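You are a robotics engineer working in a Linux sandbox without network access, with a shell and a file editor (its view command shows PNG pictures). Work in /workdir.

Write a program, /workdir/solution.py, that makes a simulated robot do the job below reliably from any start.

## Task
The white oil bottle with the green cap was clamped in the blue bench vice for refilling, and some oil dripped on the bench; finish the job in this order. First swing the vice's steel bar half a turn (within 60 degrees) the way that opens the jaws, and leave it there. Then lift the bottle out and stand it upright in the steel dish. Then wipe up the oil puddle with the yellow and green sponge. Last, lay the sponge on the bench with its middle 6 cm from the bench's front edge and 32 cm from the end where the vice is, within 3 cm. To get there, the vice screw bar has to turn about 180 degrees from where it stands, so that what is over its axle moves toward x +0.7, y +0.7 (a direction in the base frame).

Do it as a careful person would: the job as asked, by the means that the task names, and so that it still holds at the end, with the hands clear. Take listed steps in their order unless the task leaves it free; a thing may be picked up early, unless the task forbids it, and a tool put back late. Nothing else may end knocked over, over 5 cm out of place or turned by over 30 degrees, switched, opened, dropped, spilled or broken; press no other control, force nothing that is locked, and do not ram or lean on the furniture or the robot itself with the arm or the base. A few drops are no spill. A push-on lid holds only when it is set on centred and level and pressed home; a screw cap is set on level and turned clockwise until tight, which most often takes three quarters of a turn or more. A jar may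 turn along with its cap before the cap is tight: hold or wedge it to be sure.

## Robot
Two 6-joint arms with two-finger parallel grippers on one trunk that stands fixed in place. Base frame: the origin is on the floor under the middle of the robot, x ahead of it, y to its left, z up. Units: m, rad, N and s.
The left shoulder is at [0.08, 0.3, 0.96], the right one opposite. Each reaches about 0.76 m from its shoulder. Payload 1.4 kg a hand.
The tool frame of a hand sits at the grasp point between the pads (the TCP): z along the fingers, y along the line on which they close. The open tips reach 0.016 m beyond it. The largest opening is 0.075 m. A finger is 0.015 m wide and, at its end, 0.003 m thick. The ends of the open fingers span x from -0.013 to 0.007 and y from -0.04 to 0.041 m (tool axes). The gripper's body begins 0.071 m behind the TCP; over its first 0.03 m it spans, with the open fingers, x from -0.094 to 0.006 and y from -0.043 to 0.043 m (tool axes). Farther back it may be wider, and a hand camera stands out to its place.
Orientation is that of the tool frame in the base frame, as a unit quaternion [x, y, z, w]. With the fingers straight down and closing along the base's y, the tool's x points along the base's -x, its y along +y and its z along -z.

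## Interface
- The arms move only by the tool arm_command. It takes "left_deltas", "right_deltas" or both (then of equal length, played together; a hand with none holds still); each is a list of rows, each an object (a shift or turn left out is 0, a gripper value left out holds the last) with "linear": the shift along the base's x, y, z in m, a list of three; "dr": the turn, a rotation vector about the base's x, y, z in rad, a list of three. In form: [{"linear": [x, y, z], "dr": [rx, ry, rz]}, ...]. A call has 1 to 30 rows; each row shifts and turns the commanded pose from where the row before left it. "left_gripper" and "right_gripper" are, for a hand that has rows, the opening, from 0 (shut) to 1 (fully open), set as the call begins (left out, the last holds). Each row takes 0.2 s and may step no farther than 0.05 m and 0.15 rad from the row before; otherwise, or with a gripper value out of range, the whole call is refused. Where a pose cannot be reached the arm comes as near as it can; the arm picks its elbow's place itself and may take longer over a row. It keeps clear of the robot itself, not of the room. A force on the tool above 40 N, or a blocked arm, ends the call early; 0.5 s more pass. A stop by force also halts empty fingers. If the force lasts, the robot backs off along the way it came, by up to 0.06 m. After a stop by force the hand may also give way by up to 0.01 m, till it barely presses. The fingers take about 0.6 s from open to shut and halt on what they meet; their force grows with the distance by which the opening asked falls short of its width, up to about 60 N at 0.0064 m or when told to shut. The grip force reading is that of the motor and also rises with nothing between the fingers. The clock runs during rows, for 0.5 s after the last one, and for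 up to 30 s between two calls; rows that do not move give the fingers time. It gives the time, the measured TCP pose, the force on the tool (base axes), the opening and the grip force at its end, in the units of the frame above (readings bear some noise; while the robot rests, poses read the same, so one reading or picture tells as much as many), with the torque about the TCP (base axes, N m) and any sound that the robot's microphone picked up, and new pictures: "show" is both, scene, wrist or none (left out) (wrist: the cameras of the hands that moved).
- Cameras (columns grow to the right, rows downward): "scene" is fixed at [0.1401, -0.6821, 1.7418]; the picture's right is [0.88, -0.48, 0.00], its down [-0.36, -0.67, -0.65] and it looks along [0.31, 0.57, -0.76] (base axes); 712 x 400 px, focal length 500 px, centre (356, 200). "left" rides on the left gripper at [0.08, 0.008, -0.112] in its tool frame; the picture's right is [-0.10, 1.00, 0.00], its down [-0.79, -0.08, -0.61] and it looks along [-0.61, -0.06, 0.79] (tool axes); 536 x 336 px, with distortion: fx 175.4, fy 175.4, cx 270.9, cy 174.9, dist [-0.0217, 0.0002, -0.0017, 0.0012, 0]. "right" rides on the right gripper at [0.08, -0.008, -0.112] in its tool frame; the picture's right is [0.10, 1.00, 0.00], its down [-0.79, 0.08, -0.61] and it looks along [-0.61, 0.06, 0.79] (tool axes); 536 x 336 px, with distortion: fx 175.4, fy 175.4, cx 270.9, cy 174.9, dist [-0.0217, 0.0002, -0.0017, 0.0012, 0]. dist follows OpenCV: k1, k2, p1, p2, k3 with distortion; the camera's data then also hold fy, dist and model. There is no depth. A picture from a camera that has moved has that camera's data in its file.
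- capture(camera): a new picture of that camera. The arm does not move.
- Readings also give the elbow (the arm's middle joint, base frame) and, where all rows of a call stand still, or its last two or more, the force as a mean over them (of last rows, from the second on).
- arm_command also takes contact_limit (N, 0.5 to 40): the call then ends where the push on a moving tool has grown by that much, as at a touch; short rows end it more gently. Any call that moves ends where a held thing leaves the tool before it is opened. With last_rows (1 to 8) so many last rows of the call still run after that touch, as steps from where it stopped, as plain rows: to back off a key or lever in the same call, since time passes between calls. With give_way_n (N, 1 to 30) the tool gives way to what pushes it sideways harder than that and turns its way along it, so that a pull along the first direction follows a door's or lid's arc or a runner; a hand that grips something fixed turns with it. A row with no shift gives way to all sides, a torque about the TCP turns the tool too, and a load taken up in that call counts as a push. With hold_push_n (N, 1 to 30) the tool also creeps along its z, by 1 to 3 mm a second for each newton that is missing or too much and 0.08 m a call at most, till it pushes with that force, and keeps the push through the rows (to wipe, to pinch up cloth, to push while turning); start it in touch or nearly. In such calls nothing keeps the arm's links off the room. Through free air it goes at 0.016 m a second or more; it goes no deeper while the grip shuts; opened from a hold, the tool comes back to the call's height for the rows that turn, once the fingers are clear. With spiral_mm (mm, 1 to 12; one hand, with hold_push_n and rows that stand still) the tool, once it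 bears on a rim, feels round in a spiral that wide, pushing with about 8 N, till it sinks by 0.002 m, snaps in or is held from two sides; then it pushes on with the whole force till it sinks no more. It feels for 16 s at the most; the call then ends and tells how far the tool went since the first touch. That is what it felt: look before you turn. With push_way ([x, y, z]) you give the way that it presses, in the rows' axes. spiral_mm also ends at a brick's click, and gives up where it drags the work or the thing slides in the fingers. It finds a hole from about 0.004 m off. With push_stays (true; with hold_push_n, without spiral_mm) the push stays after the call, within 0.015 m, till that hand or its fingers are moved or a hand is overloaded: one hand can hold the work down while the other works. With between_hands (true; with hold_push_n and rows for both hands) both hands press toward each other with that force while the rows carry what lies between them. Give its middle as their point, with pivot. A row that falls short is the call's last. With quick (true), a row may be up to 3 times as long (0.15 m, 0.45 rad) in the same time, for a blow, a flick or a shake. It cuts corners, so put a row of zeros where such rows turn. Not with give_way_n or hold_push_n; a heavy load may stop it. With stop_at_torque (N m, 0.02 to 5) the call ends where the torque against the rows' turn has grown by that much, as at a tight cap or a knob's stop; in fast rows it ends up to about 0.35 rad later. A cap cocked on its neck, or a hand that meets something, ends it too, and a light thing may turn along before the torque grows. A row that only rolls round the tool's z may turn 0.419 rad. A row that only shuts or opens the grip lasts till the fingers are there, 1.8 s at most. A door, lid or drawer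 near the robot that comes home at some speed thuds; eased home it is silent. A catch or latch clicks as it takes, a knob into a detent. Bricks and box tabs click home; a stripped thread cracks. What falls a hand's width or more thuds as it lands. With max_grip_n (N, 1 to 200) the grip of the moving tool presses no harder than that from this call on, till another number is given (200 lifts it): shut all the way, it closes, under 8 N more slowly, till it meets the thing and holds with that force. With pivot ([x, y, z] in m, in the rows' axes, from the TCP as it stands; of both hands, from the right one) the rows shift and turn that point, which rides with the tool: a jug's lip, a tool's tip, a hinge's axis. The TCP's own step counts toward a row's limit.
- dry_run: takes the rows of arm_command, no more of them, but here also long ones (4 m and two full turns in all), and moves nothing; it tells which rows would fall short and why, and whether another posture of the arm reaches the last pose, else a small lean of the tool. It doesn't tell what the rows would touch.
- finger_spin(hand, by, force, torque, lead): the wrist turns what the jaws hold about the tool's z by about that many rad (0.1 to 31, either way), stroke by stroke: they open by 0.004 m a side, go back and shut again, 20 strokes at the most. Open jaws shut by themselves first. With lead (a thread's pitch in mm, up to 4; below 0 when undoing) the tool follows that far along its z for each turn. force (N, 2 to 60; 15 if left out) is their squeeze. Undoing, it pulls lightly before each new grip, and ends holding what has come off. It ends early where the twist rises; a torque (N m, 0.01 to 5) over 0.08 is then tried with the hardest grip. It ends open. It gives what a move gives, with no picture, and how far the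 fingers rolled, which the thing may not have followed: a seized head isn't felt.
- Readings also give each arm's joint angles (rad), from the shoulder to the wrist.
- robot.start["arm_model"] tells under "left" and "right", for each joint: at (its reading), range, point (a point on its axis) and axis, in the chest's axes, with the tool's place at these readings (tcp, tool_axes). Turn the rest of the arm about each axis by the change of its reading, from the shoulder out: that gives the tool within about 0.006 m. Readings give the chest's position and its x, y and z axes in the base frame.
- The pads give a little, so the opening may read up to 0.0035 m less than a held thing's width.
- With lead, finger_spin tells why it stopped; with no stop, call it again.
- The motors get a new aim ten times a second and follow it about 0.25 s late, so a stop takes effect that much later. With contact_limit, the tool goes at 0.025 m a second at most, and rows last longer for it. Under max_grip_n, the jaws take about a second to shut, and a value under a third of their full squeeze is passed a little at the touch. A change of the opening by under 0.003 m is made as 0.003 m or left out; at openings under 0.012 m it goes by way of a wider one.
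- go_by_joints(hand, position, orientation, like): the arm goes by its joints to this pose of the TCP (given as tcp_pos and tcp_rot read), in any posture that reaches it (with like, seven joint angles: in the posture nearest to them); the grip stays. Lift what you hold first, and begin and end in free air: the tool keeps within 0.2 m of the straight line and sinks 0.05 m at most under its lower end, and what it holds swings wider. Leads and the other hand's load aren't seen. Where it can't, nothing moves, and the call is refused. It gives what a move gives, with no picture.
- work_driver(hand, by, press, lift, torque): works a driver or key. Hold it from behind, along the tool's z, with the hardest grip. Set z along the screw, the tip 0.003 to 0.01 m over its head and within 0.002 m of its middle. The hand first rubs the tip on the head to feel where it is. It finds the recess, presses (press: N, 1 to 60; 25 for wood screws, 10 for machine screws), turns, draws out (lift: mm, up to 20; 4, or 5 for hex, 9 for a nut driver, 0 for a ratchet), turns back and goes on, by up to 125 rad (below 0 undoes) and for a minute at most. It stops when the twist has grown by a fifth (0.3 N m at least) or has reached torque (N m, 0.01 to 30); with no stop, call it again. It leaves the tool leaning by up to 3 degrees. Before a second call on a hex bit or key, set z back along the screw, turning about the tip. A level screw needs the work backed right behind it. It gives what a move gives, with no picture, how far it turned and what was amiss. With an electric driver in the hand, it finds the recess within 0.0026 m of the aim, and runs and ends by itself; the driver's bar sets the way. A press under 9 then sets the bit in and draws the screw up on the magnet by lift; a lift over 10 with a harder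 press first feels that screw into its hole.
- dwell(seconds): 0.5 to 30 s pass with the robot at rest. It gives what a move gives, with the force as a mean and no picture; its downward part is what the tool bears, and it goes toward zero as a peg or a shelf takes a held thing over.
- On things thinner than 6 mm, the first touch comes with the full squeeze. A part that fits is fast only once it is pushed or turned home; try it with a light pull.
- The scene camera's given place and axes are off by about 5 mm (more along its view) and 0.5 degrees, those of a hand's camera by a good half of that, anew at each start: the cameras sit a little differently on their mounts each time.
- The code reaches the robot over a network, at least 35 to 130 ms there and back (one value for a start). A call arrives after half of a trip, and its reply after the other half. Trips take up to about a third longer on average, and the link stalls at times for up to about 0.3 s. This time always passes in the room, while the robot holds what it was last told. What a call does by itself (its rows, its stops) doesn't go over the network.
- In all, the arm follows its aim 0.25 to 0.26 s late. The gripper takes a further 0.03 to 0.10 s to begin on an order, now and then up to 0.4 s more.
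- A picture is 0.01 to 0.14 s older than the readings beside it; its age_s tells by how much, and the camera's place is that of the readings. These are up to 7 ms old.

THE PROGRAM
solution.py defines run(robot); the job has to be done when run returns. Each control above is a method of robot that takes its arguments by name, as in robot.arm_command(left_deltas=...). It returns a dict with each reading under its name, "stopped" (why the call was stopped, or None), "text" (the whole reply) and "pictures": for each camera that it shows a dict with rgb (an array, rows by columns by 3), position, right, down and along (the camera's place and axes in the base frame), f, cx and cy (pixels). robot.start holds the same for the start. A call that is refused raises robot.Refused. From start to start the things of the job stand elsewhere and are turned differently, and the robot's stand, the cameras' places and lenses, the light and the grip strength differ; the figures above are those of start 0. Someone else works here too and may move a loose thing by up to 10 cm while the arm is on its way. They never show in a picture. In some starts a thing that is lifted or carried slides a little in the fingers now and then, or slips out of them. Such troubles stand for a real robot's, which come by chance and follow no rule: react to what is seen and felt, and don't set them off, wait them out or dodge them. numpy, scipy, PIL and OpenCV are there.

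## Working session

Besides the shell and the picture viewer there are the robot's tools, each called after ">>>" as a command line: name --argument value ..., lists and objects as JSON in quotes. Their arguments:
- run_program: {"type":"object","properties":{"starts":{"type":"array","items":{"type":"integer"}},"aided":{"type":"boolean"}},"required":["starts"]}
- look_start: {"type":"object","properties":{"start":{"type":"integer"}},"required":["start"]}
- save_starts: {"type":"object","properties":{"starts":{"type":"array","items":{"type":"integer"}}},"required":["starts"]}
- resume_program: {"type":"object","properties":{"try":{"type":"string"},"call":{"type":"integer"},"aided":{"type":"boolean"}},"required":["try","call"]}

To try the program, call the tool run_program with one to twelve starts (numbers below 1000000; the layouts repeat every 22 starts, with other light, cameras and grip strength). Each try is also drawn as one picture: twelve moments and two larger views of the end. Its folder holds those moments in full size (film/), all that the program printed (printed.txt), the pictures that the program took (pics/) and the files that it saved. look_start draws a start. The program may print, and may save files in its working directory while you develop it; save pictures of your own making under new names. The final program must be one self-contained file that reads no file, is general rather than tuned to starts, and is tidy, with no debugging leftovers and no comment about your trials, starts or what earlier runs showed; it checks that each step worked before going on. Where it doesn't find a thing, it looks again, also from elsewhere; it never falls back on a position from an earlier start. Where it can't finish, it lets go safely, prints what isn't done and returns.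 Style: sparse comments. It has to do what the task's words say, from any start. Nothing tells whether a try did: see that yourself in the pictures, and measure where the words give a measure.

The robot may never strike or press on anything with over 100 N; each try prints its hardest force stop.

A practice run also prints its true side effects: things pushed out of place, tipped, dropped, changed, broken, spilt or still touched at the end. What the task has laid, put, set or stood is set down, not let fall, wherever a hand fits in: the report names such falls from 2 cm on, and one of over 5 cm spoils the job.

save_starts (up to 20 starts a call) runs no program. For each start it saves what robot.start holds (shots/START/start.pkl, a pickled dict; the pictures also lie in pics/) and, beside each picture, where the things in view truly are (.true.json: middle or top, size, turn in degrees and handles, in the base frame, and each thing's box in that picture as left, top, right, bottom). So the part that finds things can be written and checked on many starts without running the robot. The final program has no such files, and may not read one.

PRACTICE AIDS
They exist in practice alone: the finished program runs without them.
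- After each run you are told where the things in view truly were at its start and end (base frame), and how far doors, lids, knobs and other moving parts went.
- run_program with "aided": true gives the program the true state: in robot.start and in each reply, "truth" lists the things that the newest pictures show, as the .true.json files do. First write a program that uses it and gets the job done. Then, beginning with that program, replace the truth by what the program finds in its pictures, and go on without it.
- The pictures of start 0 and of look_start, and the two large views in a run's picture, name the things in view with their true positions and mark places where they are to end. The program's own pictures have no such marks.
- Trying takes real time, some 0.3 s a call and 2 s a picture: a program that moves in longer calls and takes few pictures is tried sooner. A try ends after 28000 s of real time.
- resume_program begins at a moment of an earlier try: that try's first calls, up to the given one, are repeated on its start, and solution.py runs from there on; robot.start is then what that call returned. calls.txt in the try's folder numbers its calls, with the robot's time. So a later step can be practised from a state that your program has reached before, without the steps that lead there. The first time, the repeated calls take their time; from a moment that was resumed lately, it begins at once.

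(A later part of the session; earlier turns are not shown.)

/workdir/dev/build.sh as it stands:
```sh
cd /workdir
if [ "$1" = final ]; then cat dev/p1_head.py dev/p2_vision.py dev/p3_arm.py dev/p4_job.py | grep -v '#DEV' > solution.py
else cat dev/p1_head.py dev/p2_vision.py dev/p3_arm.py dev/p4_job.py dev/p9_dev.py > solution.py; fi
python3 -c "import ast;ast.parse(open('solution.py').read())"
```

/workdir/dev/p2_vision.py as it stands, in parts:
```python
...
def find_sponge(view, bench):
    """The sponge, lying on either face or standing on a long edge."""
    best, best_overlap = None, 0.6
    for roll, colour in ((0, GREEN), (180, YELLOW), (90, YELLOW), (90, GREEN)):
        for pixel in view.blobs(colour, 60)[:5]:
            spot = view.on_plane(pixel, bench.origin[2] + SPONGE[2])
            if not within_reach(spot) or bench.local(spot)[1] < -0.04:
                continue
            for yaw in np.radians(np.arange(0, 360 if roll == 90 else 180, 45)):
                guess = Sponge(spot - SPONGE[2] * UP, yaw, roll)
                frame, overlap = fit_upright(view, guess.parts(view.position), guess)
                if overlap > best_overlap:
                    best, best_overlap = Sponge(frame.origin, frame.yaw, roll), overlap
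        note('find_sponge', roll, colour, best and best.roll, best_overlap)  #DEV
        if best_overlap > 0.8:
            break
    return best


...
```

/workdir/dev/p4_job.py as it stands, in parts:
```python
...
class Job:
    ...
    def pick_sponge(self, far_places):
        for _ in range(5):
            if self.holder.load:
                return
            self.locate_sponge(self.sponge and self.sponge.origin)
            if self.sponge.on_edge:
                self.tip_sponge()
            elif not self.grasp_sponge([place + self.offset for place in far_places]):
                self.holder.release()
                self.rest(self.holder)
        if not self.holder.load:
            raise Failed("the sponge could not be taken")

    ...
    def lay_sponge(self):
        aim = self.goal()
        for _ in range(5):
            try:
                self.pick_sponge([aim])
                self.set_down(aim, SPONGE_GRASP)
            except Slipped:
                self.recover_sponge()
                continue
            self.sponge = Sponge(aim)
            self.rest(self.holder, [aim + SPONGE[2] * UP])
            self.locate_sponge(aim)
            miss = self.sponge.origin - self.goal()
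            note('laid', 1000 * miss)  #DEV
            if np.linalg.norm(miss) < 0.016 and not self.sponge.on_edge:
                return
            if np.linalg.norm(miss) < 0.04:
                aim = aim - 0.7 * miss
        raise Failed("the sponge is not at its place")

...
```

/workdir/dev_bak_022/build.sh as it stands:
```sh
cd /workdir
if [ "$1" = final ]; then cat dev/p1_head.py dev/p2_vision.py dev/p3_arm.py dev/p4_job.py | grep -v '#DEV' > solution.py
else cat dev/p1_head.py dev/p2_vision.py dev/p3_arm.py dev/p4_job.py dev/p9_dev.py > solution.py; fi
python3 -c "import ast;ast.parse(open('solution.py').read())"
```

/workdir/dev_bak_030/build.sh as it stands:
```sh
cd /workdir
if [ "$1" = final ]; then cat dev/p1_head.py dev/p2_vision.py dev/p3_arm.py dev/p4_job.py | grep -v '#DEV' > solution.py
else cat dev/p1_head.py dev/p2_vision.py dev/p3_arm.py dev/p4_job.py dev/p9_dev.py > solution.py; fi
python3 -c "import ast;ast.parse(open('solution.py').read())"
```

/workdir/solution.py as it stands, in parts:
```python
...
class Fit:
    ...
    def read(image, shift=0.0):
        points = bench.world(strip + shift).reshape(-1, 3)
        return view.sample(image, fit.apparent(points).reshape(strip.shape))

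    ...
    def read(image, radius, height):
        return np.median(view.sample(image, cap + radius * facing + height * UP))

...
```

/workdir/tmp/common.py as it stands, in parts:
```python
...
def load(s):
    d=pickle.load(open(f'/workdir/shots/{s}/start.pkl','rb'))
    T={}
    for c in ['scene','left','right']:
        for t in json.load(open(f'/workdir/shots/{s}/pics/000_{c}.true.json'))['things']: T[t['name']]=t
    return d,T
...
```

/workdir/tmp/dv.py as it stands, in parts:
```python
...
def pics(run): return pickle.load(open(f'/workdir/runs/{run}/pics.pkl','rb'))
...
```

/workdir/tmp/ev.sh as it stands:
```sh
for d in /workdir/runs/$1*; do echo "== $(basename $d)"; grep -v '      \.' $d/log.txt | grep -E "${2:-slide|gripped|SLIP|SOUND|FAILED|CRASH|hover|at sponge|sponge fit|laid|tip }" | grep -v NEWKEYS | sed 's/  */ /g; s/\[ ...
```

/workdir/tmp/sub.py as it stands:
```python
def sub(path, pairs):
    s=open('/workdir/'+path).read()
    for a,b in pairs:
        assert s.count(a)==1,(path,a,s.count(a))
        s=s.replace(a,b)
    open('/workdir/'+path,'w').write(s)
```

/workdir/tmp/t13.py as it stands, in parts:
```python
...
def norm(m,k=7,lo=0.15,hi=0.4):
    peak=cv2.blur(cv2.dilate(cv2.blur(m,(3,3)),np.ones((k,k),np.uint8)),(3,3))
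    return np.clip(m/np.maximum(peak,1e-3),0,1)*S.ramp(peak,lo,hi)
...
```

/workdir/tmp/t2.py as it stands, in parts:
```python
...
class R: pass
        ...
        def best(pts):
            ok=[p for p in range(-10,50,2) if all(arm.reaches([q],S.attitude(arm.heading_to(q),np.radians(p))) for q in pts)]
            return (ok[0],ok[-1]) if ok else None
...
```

>>> run_program --starts '[71,1001,1002,1003,1004,1005]' --aided true

```text
start 71: the program ran to its end; ended at 310 s after 254 calls; force stops 0; side effects: none; picture: runs/036_start71/film.png
truly, at the start (base frame, m): vice screw bar middle [0.587, 0.078, 0.926], turned to 2880.0 degrees (shut 0.0, open 200.0); silicone oil bottle middle [0.658, 0.014, 1.004], turned -135.0 degrees; steel parts dish middle [0.587, -0.332, 0.901], turned -135.0 degrees; sponge middle [0.453, -0.279, 0.896]; side bench top top [0.366, -0.748, 0.88], turned -135.0 degrees; ink pad middle [0.265, -0.548, 0.888], turned -135.0 degrees; battery charger middle [0.509, -0.537, 0.904], turned -135.0 degrees; spare battery pack middle [0.523, -0.552, 0.927], turned -135.0 degrees; left side bench drawer middle [0.623, -0.379, 0.741], slid to 0.0 (shut 0.0, open 0.385); rubber stamp middle [0.156, -0.636, 0.919], turned -135.0 degrees; vice jaw middle [0.64, 0.025, 0.95], slid to 0.048 (shut 0.0, open 0.08); lid middle [0.658, 0.014, 1.061], turned -135.0 degrees; parts scale middle [0.389, -0.742, 0.889], turned -135.0 degrees
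truly, at the end (base frame, m): vice screw bar middle [0.585, 0.08, 0.926], turned to 3052.0 degrees (shut 0.0, open 200.0); silicone oil bottle middle [0.592, -0.34, 0.955], turned -137.0 degrees; steel parts dish middle [0.587, -0.332, 0.901], turned -135.0 degrees; sponge middle [0.576, -0.176, 0.896]; side bench top top [0.366, -0.748, 0.88], turned -135.0 degrees; ink pad middle [0.265, -0.548, 0.888], turned -135.0 degrees; lid middle [0.592, -0.34, 1.012], turned -137.0 degrees; spare battery pack middle [0.523, -0.552, 0.927], turned -135.0 degrees; battery charger middle [0.509, -0.537, 0.904], turned -135.0 degrees; rubber stamp middle [0.156, -0.636, 0.919], turned -135.0 degrees; parts scale middle [0.389, -0.742, 0.889], turned -135.0 degrees
truly, parts that move: vice screw bar turns from 0 (shut) to 200 (open) degrees: 2880 at the start, 2880 to 3052 on the way, 3052 at the end; left side bench drawer slides from 0 (shut) to 385 (open) mm: 0 at the start, 0 to 0 on the way, 0 at the end; vice jaw slides from 0 (shut) to 80 (open) mm: 48 at the start, 48 to 50.9 on the way, 50.9 at the end; second right small parts cabinet drawer slides from 0 (shut) to 125 (open) mm: 0 at the start, 0 to 0 on the way, 0 at the end; top right small parts cabinet drawer slides from 0 (shut) to 125 (open) mm: 0 at the start, 0 to 0 on the way, 0 at the end; third right small parts cabinet drawer slides from 0 (shut) to 125 (open) mm: 0 at the start, 0 to 0 on the way, 0 at the end; second third small parts cabinet drawer slides from 0 (shut) to 125 (open) mm: 0 at the start, 0 to 0 on the way, 0 at the end; bottom right small parts cabinet drawer slides from 0 (shut) to 125 (open) mm: 0 at the start, 0 to 0 on the way, 0 at the end

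start 1001: the program ran to its end; ended at 260 s after 200 calls; force stops 0; side effects: none; picture: runs/036_start1001/film.png
truly, at the start (base frame, m): vice screw bar middle [0.657, 0.078, 0.926], turned to 2880.0 degrees (shut 0.0, open 200.0); silicone oil bottle middle [0.729, 0.014, 1.004], turned -135.0 degrees; steel parts dish middle [0.658, -0.332, 0.901], turned -135.0 degrees; sponge middle [0.503, -0.309, 0.896]; side bench top top [0.437, -0.748, 0.88], turned -135.0 degrees; ink pad middle [0.336, -0.548, 0.888], turned -135.0 degrees; battery charger middle [0.58, -0.537, 0.904], turned -135.0 degrees; spare battery pack middle [0.594, -0.552, 0.927], turned -135.0 degrees; left side bench drawer middle [0.693, -0.379, 0.741], slid to 0.0 (shut 0.0, open 0.385); vice jaw middle [0.71, 0.025, 0.95], slid to 0.048 (shut 0.0, open 0.08)
truly, at the end (base frame, m): vice screw bar middle [0.655, 0.08, 0.926], turned to 3059.6 degrees (shut 0.0, open 200.0); silicone oil bottle middle [0.657, -0.331, 0.955], turned -134.0 degrees; steel parts dish middle [0.658, -0.332, 0.901], turned -135.0 degrees; sponge middle [0.646, -0.183, 0.896]; side bench top top [0.437, -0.748, 0.88], turned -135.0 degrees; ink pad middle [0.336, -0.548, 0.888], turned -135.0 degrees; rubber stamp middle [0.226, -0.636, 0.919], turned -135.0 degrees; lid middle [0.657, -0.331, 1.012], turned -134.0 degrees; battery charger middle [0.58, -0.537, 0.904], turned -135.0 degrees; spare battery pack middle [0.594, -0.552, 0.927], turned -135.0 degrees; parts scale tare button middle [0.36, -0.721, 0.899], slid to -0.0 (shut 0.0, open 0.002)
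truly, parts that move: vice screw bar turns from 0 (shut) to 200 (open) degrees: 2880 at the start, 2880 to 3059.6 on the way, 3059.6 at the end; left side bench drawer slides from 0 (shut) to 385 (open) mm: 0 at the start, 0 to 0 on the way, 0 at the end; vice jaw slides from 0 (shut) to 80 (open) mm: 48 at the start, 48 to 51 on the way, 51 at the end; second right small parts cabinet drawer slides from 0 (shut) to 125 (open) mm: 0 at the start, 0 to 0 on the way, 0 at the end; top right small parts cabinet drawer slides from 0 (shut) to 125 (open) mm: 0 at the start, 0 to 0 on the way, 0 at the end; third right small parts cabinet drawer slides from 0 (shut) to 125 (open) mm: 0 at the start, 0 to 0 on the way, 0 at the end; second third small parts cabinet drawer slides from 0 (shut) to 125 (open) mm: 0 at the start, 0 to 0 on the way, 0 at the end; top third small parts cabinet drawer slides from 0 (shut) to 125 (open) mm: 0 at the start, 0 to 0 on the way, 0 at the end

start 1002: the program ran to its end; ended at 280 s after 230 calls; force stops 0; side effects: none; picture: runs/036_start1002/film.png
truly, at the start (base frame, m): vice screw bar middle [0.587, 0.007, 0.926], turned to 2880.0 degrees (shut 0.0, open 200.0); silicone oil bottle middle [0.658, -0.057, 1.004], turned -135.0 degrees; steel parts dish middle [0.587, -0.403, 0.901], turned -135.0 degrees; sponge middle [0.445, -0.356, 0.896]; ink pad middle [0.265, -0.619, 0.888], turned -135.0 degrees; battery charger middle [0.509, -0.608, 0.904], turned -135.0 degrees; left side bench drawer middle [0.623, -0.449, 0.741], slid to 0.0 (shut 0.0, open 0.385); spare battery pack middle [0.523, -0.622, 0.927], turned -135.0 degrees; vice jaw middle [0.64, -0.046, 0.95], slid to 0.048 (shut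 0.0, open 0.08); rubber stamp middle [0.156, -0.707, 0.919], turned -135.0 degrees
truly, at the end (base frame, m): vice screw bar middle [0.585, 0.009, 0.926], turned to 3052.4 degrees (shut 0.0, open 200.0); silicone oil bottle middle [0.59, -0.407, 0.955], turned -165.0 degrees; steel parts dish middle [0.586, -0.404, 0.901], turned -131.0 degrees; sponge middle [0.573, -0.254, 0.896]; side bench top top [0.366, -0.819, 0.88], turned -135.0 degrees; lid middle [0.59, -0.407, 1.012], turned -165.0 degrees; ink pad middle [0.265, -0.619, 0.888], turned -135.0 degrees; battery charger middle [0.509, -0.608, 0.904], turned -135.0 degrees; spare battery pack middle [0.523, -0.622, 0.927], turned -135.0 degrees; rubber stamp middle [0.156, -0.707, 0.919], turned -135.0 degrees
truly, parts that move: vice screw bar turns from 0 (shut) to 200 (open) degrees: 2880 at the start, 2880 to 3052.4 on the way, 3052.4 at the end; left side bench drawer slides from 0 (shut) to 385 (open) mm: 0 at the start, 0 to 0 on the way, 0 at the end; vice jaw slides from 0 (shut) to 80 (open) mm: 48 at the start, 48 to 50.9 on the way, 50.9 at the end; top right small parts cabinet drawer slides from 0 (shut) to 125 (open) mm: 0 at the start, 0 to 0 on the way, 0 at the end; second right small parts cabinet drawer slides from 0 (shut) to 125 (open) mm: 0 at the start, 0 to 0 on the way, 0 at the end; third right small parts cabinet drawer slides from 0 (shut) to 125 (open) mm: 0 at the start, 0 to 0 on the way, 0 at the end; top third small parts cabinet drawer slides from 0 (shut) to 125 (open) mm: 0 at the start, 0 to 0 on the way, 0 at the end; second third small parts cabinet drawer slides from 0 (shut) to 125 (open) mm: 0 at the start, 0 to 0 on the way, 0 at the end

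start 1003: the program ran to its end; ended at 301 s after 246 calls; force stops 0; side effects: none; picture: runs/036_start1003/film.png
truly, at the start (base frame, m): vice screw bar middle [0.587, 0.078, 0.926], turned to 2880.0 degrees (shut 0.0, open 200.0); silicone oil bottle middle [0.658, 0.014, 1.004], turned -135.0 degrees; steel parts dish middle [0.605, -0.327, 0.901], turned -132.0 degrees; sponge middle [0.448, -0.279, 0.896]; side bench top top [0.366, -0.748, 0.88], turned -135.0 degrees; ink pad middle [0.265, -0.548, 0.888], turned -135.0 degrees; battery charger middle [0.509, -0.537, 0.904], turned -135.0 degrees; spare battery pack middle [0.523, -0.552, 0.927], turned -135.0 degrees; left side bench drawer middle [0.623, -0.379, 0.741], slid to 0.0 (shut 0.0, open 0.385); vice jaw middle [0.64, 0.025, 0.95], slid to 0.048 (shut 0.0, open 0.08); lid middle [0.658, 0.014, 1.061], turned -135.0 degrees
truly, at the end (base frame, m): vice screw bar middle [0.585, 0.08, 0.926], turned to 3058.1 degrees (shut 0.0, open 200.0); silicone oil bottle middle [0.608, -0.321, 0.955], turned -166.0 degrees; steel parts dish middle [0.605, -0.327, 0.901], turned -132.0 degrees; sponge middle [0.582, -0.192, 0.896]; side bench top top [0.366, -0.748, 0.88], turned -135.0 degrees; ink pad middle [0.265, -0.548, 0.888], turned -135.0 degrees; lid middle [0.608, -0.321, 1.012], turned -166.0 degrees; spare battery pack middle [0.523, -0.552, 0.927], turned -135.0 degrees; battery charger middle [0.509, -0.537, 0.904], turned -135.0 degrees; rubber stamp middle [0.156, -0.636, 0.919], turned -135.0 degrees; parts scale tare button middle [0.289, -0.721, 0.899], slid to -0.0 (shut 0.0, open 0.002); parts scale middle [0.389, -0.742, 0.889], turned -135.0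 degrees
truly, parts that move: vice screw bar turns from 0 (shut) to 200 (open) degrees: 2880 at the start, 2880 to 3058.1 on the way, 3058.1 at the end; left side bench drawer slides from 0 (shut) to 385 (open) mm: 0 at the start, 0 to 0 on the way, 0 at the end; vice jaw slides from 0 (shut) to 80 (open) mm: 48 at the start, 48 to 51 on the way, 51 at the end; second right small parts cabinet drawer slides from 0 (shut) to 125 (open) mm: 0 at the start, 0 to 0 on the way, 0 at the end; top right small parts cabinet drawer slides from 0 (shut) to 125 (open) mm: 0 at the start, 0 to 0 on the way, 0 at the end; third right small parts cabinet drawer slides from 0 (shut) to 125 (open) mm: 0 at the start, 0 to 0 on the way, 0 at the end; second third small parts cabinet drawer slides from 0 (shut) to 125 (open) mm: 0 at the start, 0 to 0 on the way, 0 at the end; bottom right small parts cabinet drawer slides from 0 (shut) to 125 (open) mm: 0 at the start, 0 to 0 on the way, 0 at the end

start 1004: the program ran to its end; ended at 210 s after 162 calls; force stops 0; side effects: none; picture: runs/036_start1004/film.png
truly, at the start (base frame, m): vice screw bar middle [0.622, 0.043, 0.926], turned to 2880.0 degrees (shut 0.0, open 200.0); silicone oil bottle middle [0.693, -0.021, 1.004], turned -135.0 degrees; steel parts dish middle [0.622, -0.368, 0.901], turned -135.0 degrees; sponge middle [0.495, -0.303, 0.896]; side bench top top [0.402, -0.783, 0.88], turned -135.0 degrees; ink pad middle [0.3, -0.583, 0.888], turned -135.0 degrees; battery charger middle [0.544, -0.573, 0.904], turned -135.0 degrees; spare battery pack middle [0.559, -0.587, 0.927], turned -135.0 degrees; rubber stamp middle [0.191, -0.672, 0.919], turned -135.0 degrees; left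 side bench drawer middle [0.658, -0.414, 0.741], slid to 0.0 (shut 0.0, open 0.385); vice jaw middle [0.675, -0.01, 0.95], slid to 0.048 (shut 0.0, open 0.08)
truly, at the end (base frame, m): vice screw bar middle [0.62, 0.045, 0.926], turned to 3054.8 degrees (shut 0.0, open 200.0); silicone oil bottle middle [0.625, -0.368, 0.955], turned -166.0 degrees; steel parts dish middle [0.622, -0.368, 0.901], turned -135.0 degrees; sponge middle [0.603, -0.217, 0.896]; side bench top top [0.402, -0.783, 0.88], turned -135.0 degrees; ink pad middle [0.3, -0.583, 0.888], turned -135.0 degrees; lid middle [0.625, -0.368, 1.012], turned -166.0 degrees; battery charger middle [0.544, -0.573, 0.904], turned -135.0 degrees; spare battery pack middle [0.559, -0.587, 0.927], turned -135.0 degrees; rubber stamp middle [0.191, -0.672, 0.919], turned -135.0 degrees; parts scale tare button middle [0.325, -0.756, 0.899], slid to -0.0 (shut 0.0, open 0.002)
truly, parts that move: vice screw bar turns from 0 (shut) to 200 (open) degrees: 2880 at the start, 2880 to 3054.8 on the way, 3054.8 at the end; left side bench drawer slides from 0 (shut) to 385 (open) mm: 0 at the start, 0 to 0 on the way, 0 at the end; vice jaw slides from 0 (shut) to 80 (open) mm: 48 at the start, 48 to 50.9 on the way, 50.9 at the end; top right small parts cabinet drawer slides from 0 (shut) to 125 (open) mm: 0 at the start, 0 to 0 on the way, 0 at the end; second right small parts cabinet drawer slides from 0 (shut) to 125 (open) mm: 0 at the start, 0 to 0 on the way, 0 at the end; third right small parts cabinet drawer slides from 0 (shut) to 125 (open) mm: 0 at the start, 0 to 0 on the way, 0 at the end; top third small parts cabinet drawer slides from 0 (shut) to 125 (open) mm: 0 at the start, 0 to 0 on the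 way, 0 at the end; second third small parts cabinet drawer slides from 0 (shut) to 125 (open) mm: 0 at the start, 0 to 0 on the way, 0 at the end

start 1005: the program ran to its end; ended at 217 s after 169 calls; force stops 0; side effects: none; picture: runs/036_start1005/film.png
truly, at the start (base frame, m): vice screw bar middle [0.622, 0.113, 0.926], turned to 2880.0 degrees (shut 0.0, open 200.0); silicone oil bottle middle [0.693, 0.049, 1.004], turned -135.0 degrees; steel parts dish middle [0.625, -0.315, 0.901], turned -127.0 degrees; sponge middle [0.489, -0.235, 0.896]; ink pad middle [0.3, -0.512, 0.888], turned -135.0 degrees; battery charger middle [0.544, -0.502, 0.904], turned -135.0 degrees; rubber stamp middle [0.191, -0.601, 0.919], turned -135.0 degrees; spare battery pack middle [0.559, -0.516, 0.927], turned -135.0 degrees; vice jaw middle [0.675, 0.06, 0.95], slid to 0.048 (shut 0.0, open 0.08); left side bench drawer middle [0.658, -0.343, 0.741], slid to 0.0 (shut 0.0, open 0.385); parts scale middle [0.424, -0.707, 0.889], turned -135.0 degrees; lid middle [0.693, 0.049, 1.061], turned -135.0 degrees
truly, at the end (base frame, m): vice screw bar middle [0.62, 0.115, 0.926], turned to 3043.0 degrees (shut 0.0, open 200.0); silicone oil bottle middle [0.627, -0.308, 0.955], turned -150.0 degrees; steel parts dish middle [0.625, -0.315, 0.901], turned -127.0 degrees; sponge middle [0.605, -0.136, 0.896]; side bench top top [0.402, -0.713, 0.88], turned -135.0 degrees; ink pad middle [0.3, -0.512, 0.888], turned -135.0 degrees; lid middle [0.627, -0.308, 1.012], turned -150.0 degrees; battery charger middle [0.544, -0.502, 0.904], turned -135.0 degrees; spare battery pack middle [0.559, -0.516, 0.927], turned -135.0 degrees; rubber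 stamp middle [0.191, -0.601, 0.919], turned -135.0 degrees; parts scale tare button middle [0.325, -0.685, 0.899], slid to -0.0 (shut 0.0, open 0.002); parts scale middle [0.424, -0.707, 0.889], turned -135.0 degrees
truly, parts that move: vice screw bar turns from 0 (shut) to 200 (open) degrees: 2880 at the start, 2880 to 3043 on the way, 3043 at the end; vice jaw slides from 0 (shut) to 80 (open) mm: 48 at the start, 48 to 50.7 on the way, 50.7 at the end; left side bench drawer slides from 0 (shut) to 385 (open) mm: 0 at the start, 0 to 0 on the way, 0 at the end; second right small parts cabinet drawer slides from 0 (shut) to 125 (open) mm: 0 at the start, 0 to 0 on the way, 0 at the end; top right small parts cabinet drawer slides from 0 (shut) to 125 (open) mm: 0 at the start, 0 to 0 on the way, 0 at the end; third right small parts cabinet drawer slides from 0 (shut) to 125 (open) mm: 0 at the start, 0 to 0 on the way, 0 at the end; second third small parts cabinet drawer slides from 0 (shut) to 125 (open) mm: 0 at the start, 0 to 0 on the way, 0 at the end; top third small parts cabinet drawer slides from 0 (shut) to 125 (open) mm: 0 at the start, 0 to 0 on the way, 0 at the end
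```

```bash
cd /workdir; sh dev/build.sh; sh tmp/ev.sh 036 'STAGED|gripped|SLIP|SOUND|FAILED|CRASH|at sponge|laid|tip |find_sponge|oil left|sponge plan'
```

```text
== 036_start1001
[7 11] find_sponge 0 green 0 0.876
[61 82] gripped 0.022 52.900 [-0.1 -1.1 -3.5]
[96 124] find_sponge 0 green 0 0.880
[96 124] sponge plan right 40.000 48.885
[109 136] STAGED MISS 3
[122 146] at sponge [-0.2 -10.8 1.2] [0.506 -0.302 0.902]
[124 153] gripped 0.021 8.600
[147 194] oil left 0
[153 205] SLIPPED [0.654 -0.179 0.924] 0.006
[159 213] find_sponge 0 green 0 0.892
[159 213] sponge plan right 46.000 0.155
[175 228] at sponge [-2.1 0.4 0. ] [0.615 -0.145 0.896]
[177 234] gripped 0.029 8.700
[200 260] find_sponge 0 green 0 0.877
[200 260] laid [-1.062 0.048 0. ]
== 036_start1002
[7 11] find_sponge 0 green 0 0.809
[66 83] gripped 0.022 49.900 [0.5 -0.2 -5.8]
[104 125] find_sponge 0 green 0 0.795
[104 125] find_sponge 180 yellow 0 0.795
[104 125] find_sponge 90 yellow 0 0.795
[104 125] find_sponge 90 green 0 0.795
[104 125] sponge plan right 56.000 43.769
[112 132] STAGED MISS 0
[123 141] at sponge [-0.3 5.6 1.2] [0.449 -0.357 0.901]
[125 148] gripped 0.025 9.500
[148 186] oil left 0
[165 209] find_sponge 0 green 0 0.828
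[165 209] laid [-5.7 -49.1 0. ]
[166 209] find_sponge 0 green 0 0.822
[166 209] sponge plan right 56.000 8.785
[184 225] at sponge [-2. -2. -0.8] [0.569 -0.301 0.896]
[186 231] gripped 0.040 9.300
[189 235] SLIPPED [0.571 -0.254 0.946] 0.005
[195 242] find_sponge 0 green 0 0.806
[195 242] sponge plan right 56.000 -5.811
[213 258] at sponge [-1.352 -0.079 0.669] [0.57 -0.251 0.896]
[215 263] gripped 0.030 8.500
[230 279] find_sponge 0 green 0 0.806
[230 279] laid [-1.589 -1.01 0. ]
== 036_start1003
[7 11] find_sponge 0 green 0 0.819
[60 78] gripped 0.022 57.100 [0. -0.2 -3.7]
[95 116] find_sponge 0 green 0 0.816
[95 116] sponge plan right 56.000 -46.800
[102 123] STAGED MISS 3
[113 132] at sponge [-1.1 -7. 1.4] [0.455 -0.277 0.903]
[115 138] gripped 0.022 9.700
[140 179] oil left 0
[154 199] find_sponge 0 green 0 0.616
[154 199] find_sponge 180 yellow 0 0.616
[154 199] find_sponge 90 yellow 0 0.616
[154 199] find_sponge 90 green 0 0.616
[154 199] laid [-16.8 32.2 0. ]
[155 199] find_sponge 0 green 0 0.618
[155 199] find_sponge 180 yellow 0 0.618
[155 199] find_sponge 90 yellow 0 0.618
[155 199] find_sponge 90 green 0 0.618
[155 199] sponge plan right 56.000 1.668
[173 216] at sponge [2.3 -0.7 0.6] [0.558 -0.152 0.896]
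[175 221] gripped 0.033 9.700
[192 239] find_sponge 0 green None 0.600
[192 239] find_sponge 180 yellow None 0.600
[192 239] find_sponge 90 yellow None 0.600
[192 239] find_sponge 90 green None 0.600
[197 247] find_sponge 0 green 0 0.919
[197 247] laid [8.4 -22.2 0. ]
[198 247] find_sponge 0 green None 0.600
[198 247] find_sponge 180 yellow None 0.600
[198 247] find_sponge 90 yellow None 0.600
[198 247] find_sponge 90 green None 0.600
[203 254] find_sponge 0 green 0 0.919
[203 254] sponge plan right 56.000 -1.629
[221 270] at sponge [-2.1 -0.2 0.2] [0.587 -0.204 0.896]
[223 274] gripped 0.034 9.200
[241 294] find_sponge 0 green None 0.600
[241 294] find_sponge 180 yellow None 0.600
[241 294] find_sponge 90 yellow None 0.600
[241 294] find_sponge 90 green None 0.600
[246 301] find_sponge 0 green 0 0.922
[246 301] laid [-0.7 -9.7 0. ]
== 036_start1004
[7 11] find_sponge 0 green 0 0.893
[66 85] gripped 0.022 52.900 [0.3 -0.6 -5.4]
[102 126] find_sponge 0 green 0 0.895
[102 126] sponge plan right 50.000 24.660
[108 132] STAGED MISS 0
[119 141] at sponge [-1.9 7.2 1. ] [0.5 -0.302 0.902]
[121 146] gripped 0.034 9.000
[145 187] oil left 0
[162 210] find_sponge 0 green 0 0.915
[162 210] laid [-9.1 1.9 0. ]
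== 036_start1005
[7 11] find_sponge 0 green 0 0.894
[64 80] gripped 0.022 60.600 [0.5 0.2 -5.1]
[99 121] find_sponge 0 green 0 0.895
[99 121] sponge plan right 48.000 47.727
[116 135] STAGED MISS 3
[126 143] at sponge [-1.6 -9.1 0.4] [0.488 -0.227 0.901]
[128 149] gripped 0.024 9.100
[153 194] oil left 0
[169 217] find_sponge 0 green 0 0.895
[169 217] laid [-4.6 13.3 0. ]
== 036_start71
[7 11] find_sponge 0 green 0 0.868
[66 82] gripped 0.022 51.000 [-0.1 -0.5 -6.5]
[100 121] find_sponge 0 green 0 0.864
[100 121] sponge plan right 56.000 38.864
[112 131] STAGED MISS 2
[123 140] at sponge [-1.5 9.7 0.6] [0.46 -0.277 0.902]
[125 145] gripped 0.025 8.300
[155 192] oil left 0
[171 214] find_sponge 0 green None 0.600
[171 214] find_sponge 180 yellow 180 0.796
[171 214] find_sponge 90 yellow 90 0.865
[171 214] laid [-0.1 -32.9 0. ]
[172 214] find_sponge 0 green None 0.600
[172 214] find_sponge 180 yellow 180 0.799
[172 214] find_sponge 90 yellow 90 0.861
[172 214] tip right 56.000 1.000
[184 236] find_sponge 0 green 0 0.876
[184 236] sponge plan right 56.000 -2.660
[198 249] at sponge [-1.239 -0.249 1.011] [0.564 -0.166 0.896]
[200 254] gripped 0.032 9.200
[217 272] find_sponge 0 green 0 0.875
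[217 272] laid [-6.7 20.4 0. ]
[218 272] find_sponge 0 green 0 0.871
[218 272] sponge plan right 56.000 0.818
[232 284] at sponge [1.939 -0.021 -0.377] [0.569 -0.164 0.896]
[234 290] gripped 0.032 9.100
[254 310] find_sponge 0 green 0 0.889
[254 310] laid [0.6 9. 0. ]
```

```bash
cd /workdir; ls runs/036_start1003/pics | tail -12; cat tmp/mont.py; python3 - <<'EOF'
import pickle
P=pickle.load(open('/workdir/runs/036_start1003/pics.pkl','rb'))
for i,p in enumerate(P): print(i,p[0],p[1])
EOF
```

```text
237_right.json
237_right.png
240_right.json
240_right.png
245_right.json
245_right.png
253_right.json
253_right.png
274_scene.json
274_scene.png
277_right.json
277_right.png
import sys,pickle,numpy as np,cv2
d=sys.argv[1]; P=pickle.load(open(d+'/pics.pkl','rb'))
sel=[int(a) for a in sys.argv[2:]] or [i for i,p in enumerate(P) if p[0]!='scene']
ims=[]
for i in sel:
    cam,tag,p=P[i][:3]; im=p['rgb'][:,:,::-1].copy()
    if cam!='scene': im=im[::-1,::-1].copy()
    im=cv2.resize(im,(712,446),interpolation=cv2.INTER_CUBIC)
    cv2.putText(im,f'{i} {tag}',(5,25),0,0.7,(0,255,255),2); ims.append(im)
if len(ims)%2: ims.append(ims[0]*0)
cv2.imwrite('/workdir/tmp/v.png',np.vstack([np.hstack(ims[i:i+2]) for i in range(0,len(ims),2)]))
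0 scene survey 7
1 left see_bar 10
2 left see_bar 27
3 left see_bar 47
4 scene views 50
5 scene views 51
6 right see_cap 55
7 right see_cap 57
8 right see_cap 62
9 right see_cap 64
10 right see_cap 66
11 right see_cap 68
12 scene views 71
13 right see_cap 72
14 scene views 86
15 scene views 87
16 scene views 88
17 scene views 89
18 right views 92
19 scene views 95
20 right see_sponge 99
21 right see_sponge 102
22 right see_sponge 114
23 scene views 135
24 left views 138
25 scene views 154
26 scene views 155
27 right see_sponge 159
28 right see_sponge 167
29 right see_sponge 174
30 scene views 192
31 right views 195
32 scene views 198
33 right views 201
34 right see_sponge 207
35 right see_sponge 209
36 right see_sponge 214
37 right see_sponge 222
38 scene views 241
39 right views 244
```

```bash
cd /workdir; python3 tmp/mont.py runs/036_start1003 19 25 30 31
```

```text
(no output)
```

View /workdir/tmp/v.png

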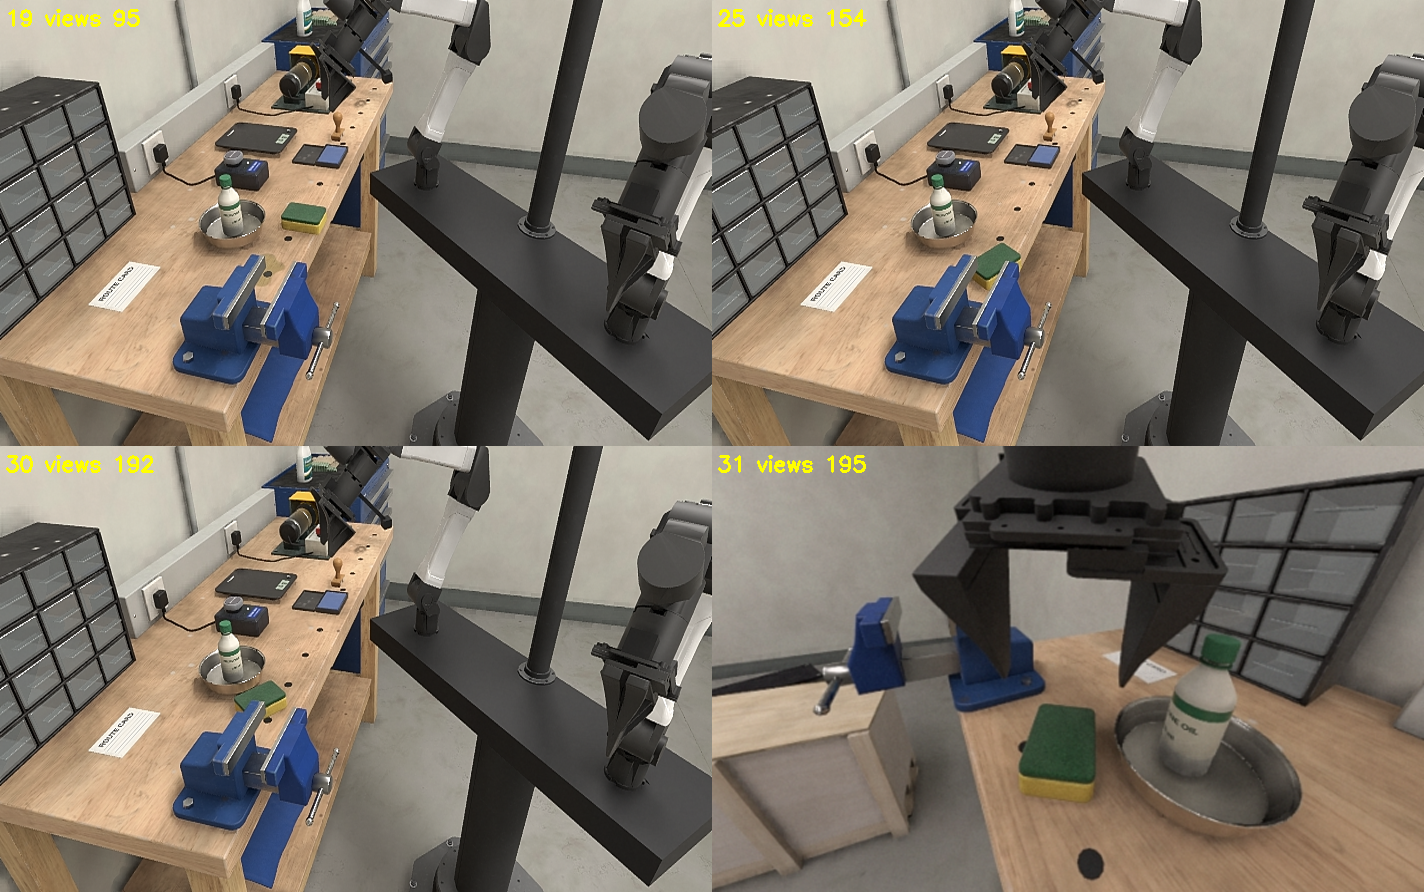

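```bash
cd /workdir/tmp; cat > e40.py <<'EOF'
from sub import sub
sub('/workdir/dev/p2_vision.py', [("""        if best_overlap > 0.8:
            break
    return best
""", """        if best_overlap > 0.8 and best.roll == 0:
            break
    return best
""")])
sub('/workdir/dev/p4_job.py', [("""            if np.linalg.norm(miss) < 0.016 and not self.sponge.on_edge:
                return
            if np.linalg.norm(miss) < 0.04:
                aim = aim - 0.7 * miss
""", """            if self.sponge.on_edge:
                continue
            if np.linalg.norm(miss) < 0.016:
                return
            if np.linalg.norm(miss) < 0.03:
                aim = aim - 0.7 * miss
""")])
EOF
python3 e40.py; cd ..; sh dev/build.sh final; wc solution.py; grep -nE 'note\(|trace\(|truth|spy|DEV|start [0-9]|trial|open\(' solution.py; awk 'length>108' solution.py | head; python3 -m pyflakes solution.py 2>&1 | head; grep -n '#' solution.py
```

```text
 1471  8109 70762 solution.py
python3.13: No module named pyflakes
13:# The bench frame starts on the bench top under the middle of the vice's fixed jaw.
14:# Its x runs along the front edge away from the vice's end, its y into the bench.
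86:# ---------------------------------------------------------------- shapes
111:# A shape is a list of convex parts, each with its colour.
184:# ---------------------------------------------------------------- seeing
577:# ---------------------------------------------------------------- moving
833:# ---------------------------------------------------------------- the job
850:    # ------------------------------------------------------------ getting about
893:    # ------------------------------------------------------------ looking
954:    # ------------------------------------------------------------ finding the work
983:    # ------------------------------------------------------------ the vice's bar
1051:                back += 0.004  # the tips rub on the jaw behind the bar
1071:                back -= 0.004  # the tips passed in front of the bar
1076:    # ------------------------------------------------------------ the bottle
1224:    # ------------------------------------------------------------ the sponge
1342:    # ------------------------------------------------------------ the oil
1411:    # ------------------------------------------------------------ laying downTraceback (most recent call last):
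  File "/workdir/tmp/e40.py", line 2, in <module>
    sub('/workdir/dev/p2_vision.py', [("""        if best_overlap > 0.8:
    ~~~^^^^^^^^^^^^^^^^^^^^^^^^^^^^^^^^^^^^^^^^^^^^^^^^^^^^^^^^^^^^^^^^^
                break
                ^^^^^
    ...<3 lines>...
        return best
        ^^^^^^^^^^^
    """)])
    ^^^^^^
  File "/workdir/tmp/sub.py", line 2, in sub
    s=open('/workdir/'+path).read()
      ~~~~^^^^^^^^^^^^^^^^^^
FileNotFoundError: [Errno 2] No such file or directory: '/workdir//workdir/dev/p2_vision.py'
```

```bash
cd /workdir/tmp; sed -i 's#/workdir/dev#dev#' e40.py; python3 e40.py; cd ..; sh dev/build.sh final; grep -n 'best.roll == 0' solution.py; grep -n -A3 'if self.sponge.on_edge:' solution.py; python3 - <<'EOF'
import ast,collections,re
src=open('/workdir/solution.py').read()
t=ast.parse(src)
names=collections.Counter(re.findall(r'[A-Za-z_][A-Za-z_0-9]*',src))
print([n for n,c in names.items() if c==1 and any(isinstance(x,(ast.FunctionDef,ast.ClassDef)) and x.name==n or isinstance(x,ast.Name) and x.id==n and isinstance(x.ctx,ast.Store) for x in ast.walk(t))])
EOF
cp solution.py tmp/solution_037.py; rm -rf dev_bak_037; cp -r dev dev_bak_037
```

```text
500:        if best_overlap > 0.8 and best.roll == 0:
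1314:            if self.sponge.on_edge:
1315-                self.tip_sponge()
1316-            elif not self.grasp_sponge([place + self.offset for place in far_places]):
1317-                self.holder.release()
--
1439:            if self.sponge.on_edge:
1440-                continue
1441-            if np.linalg.norm(miss) < 0.016:
1442-                return
['run']
```

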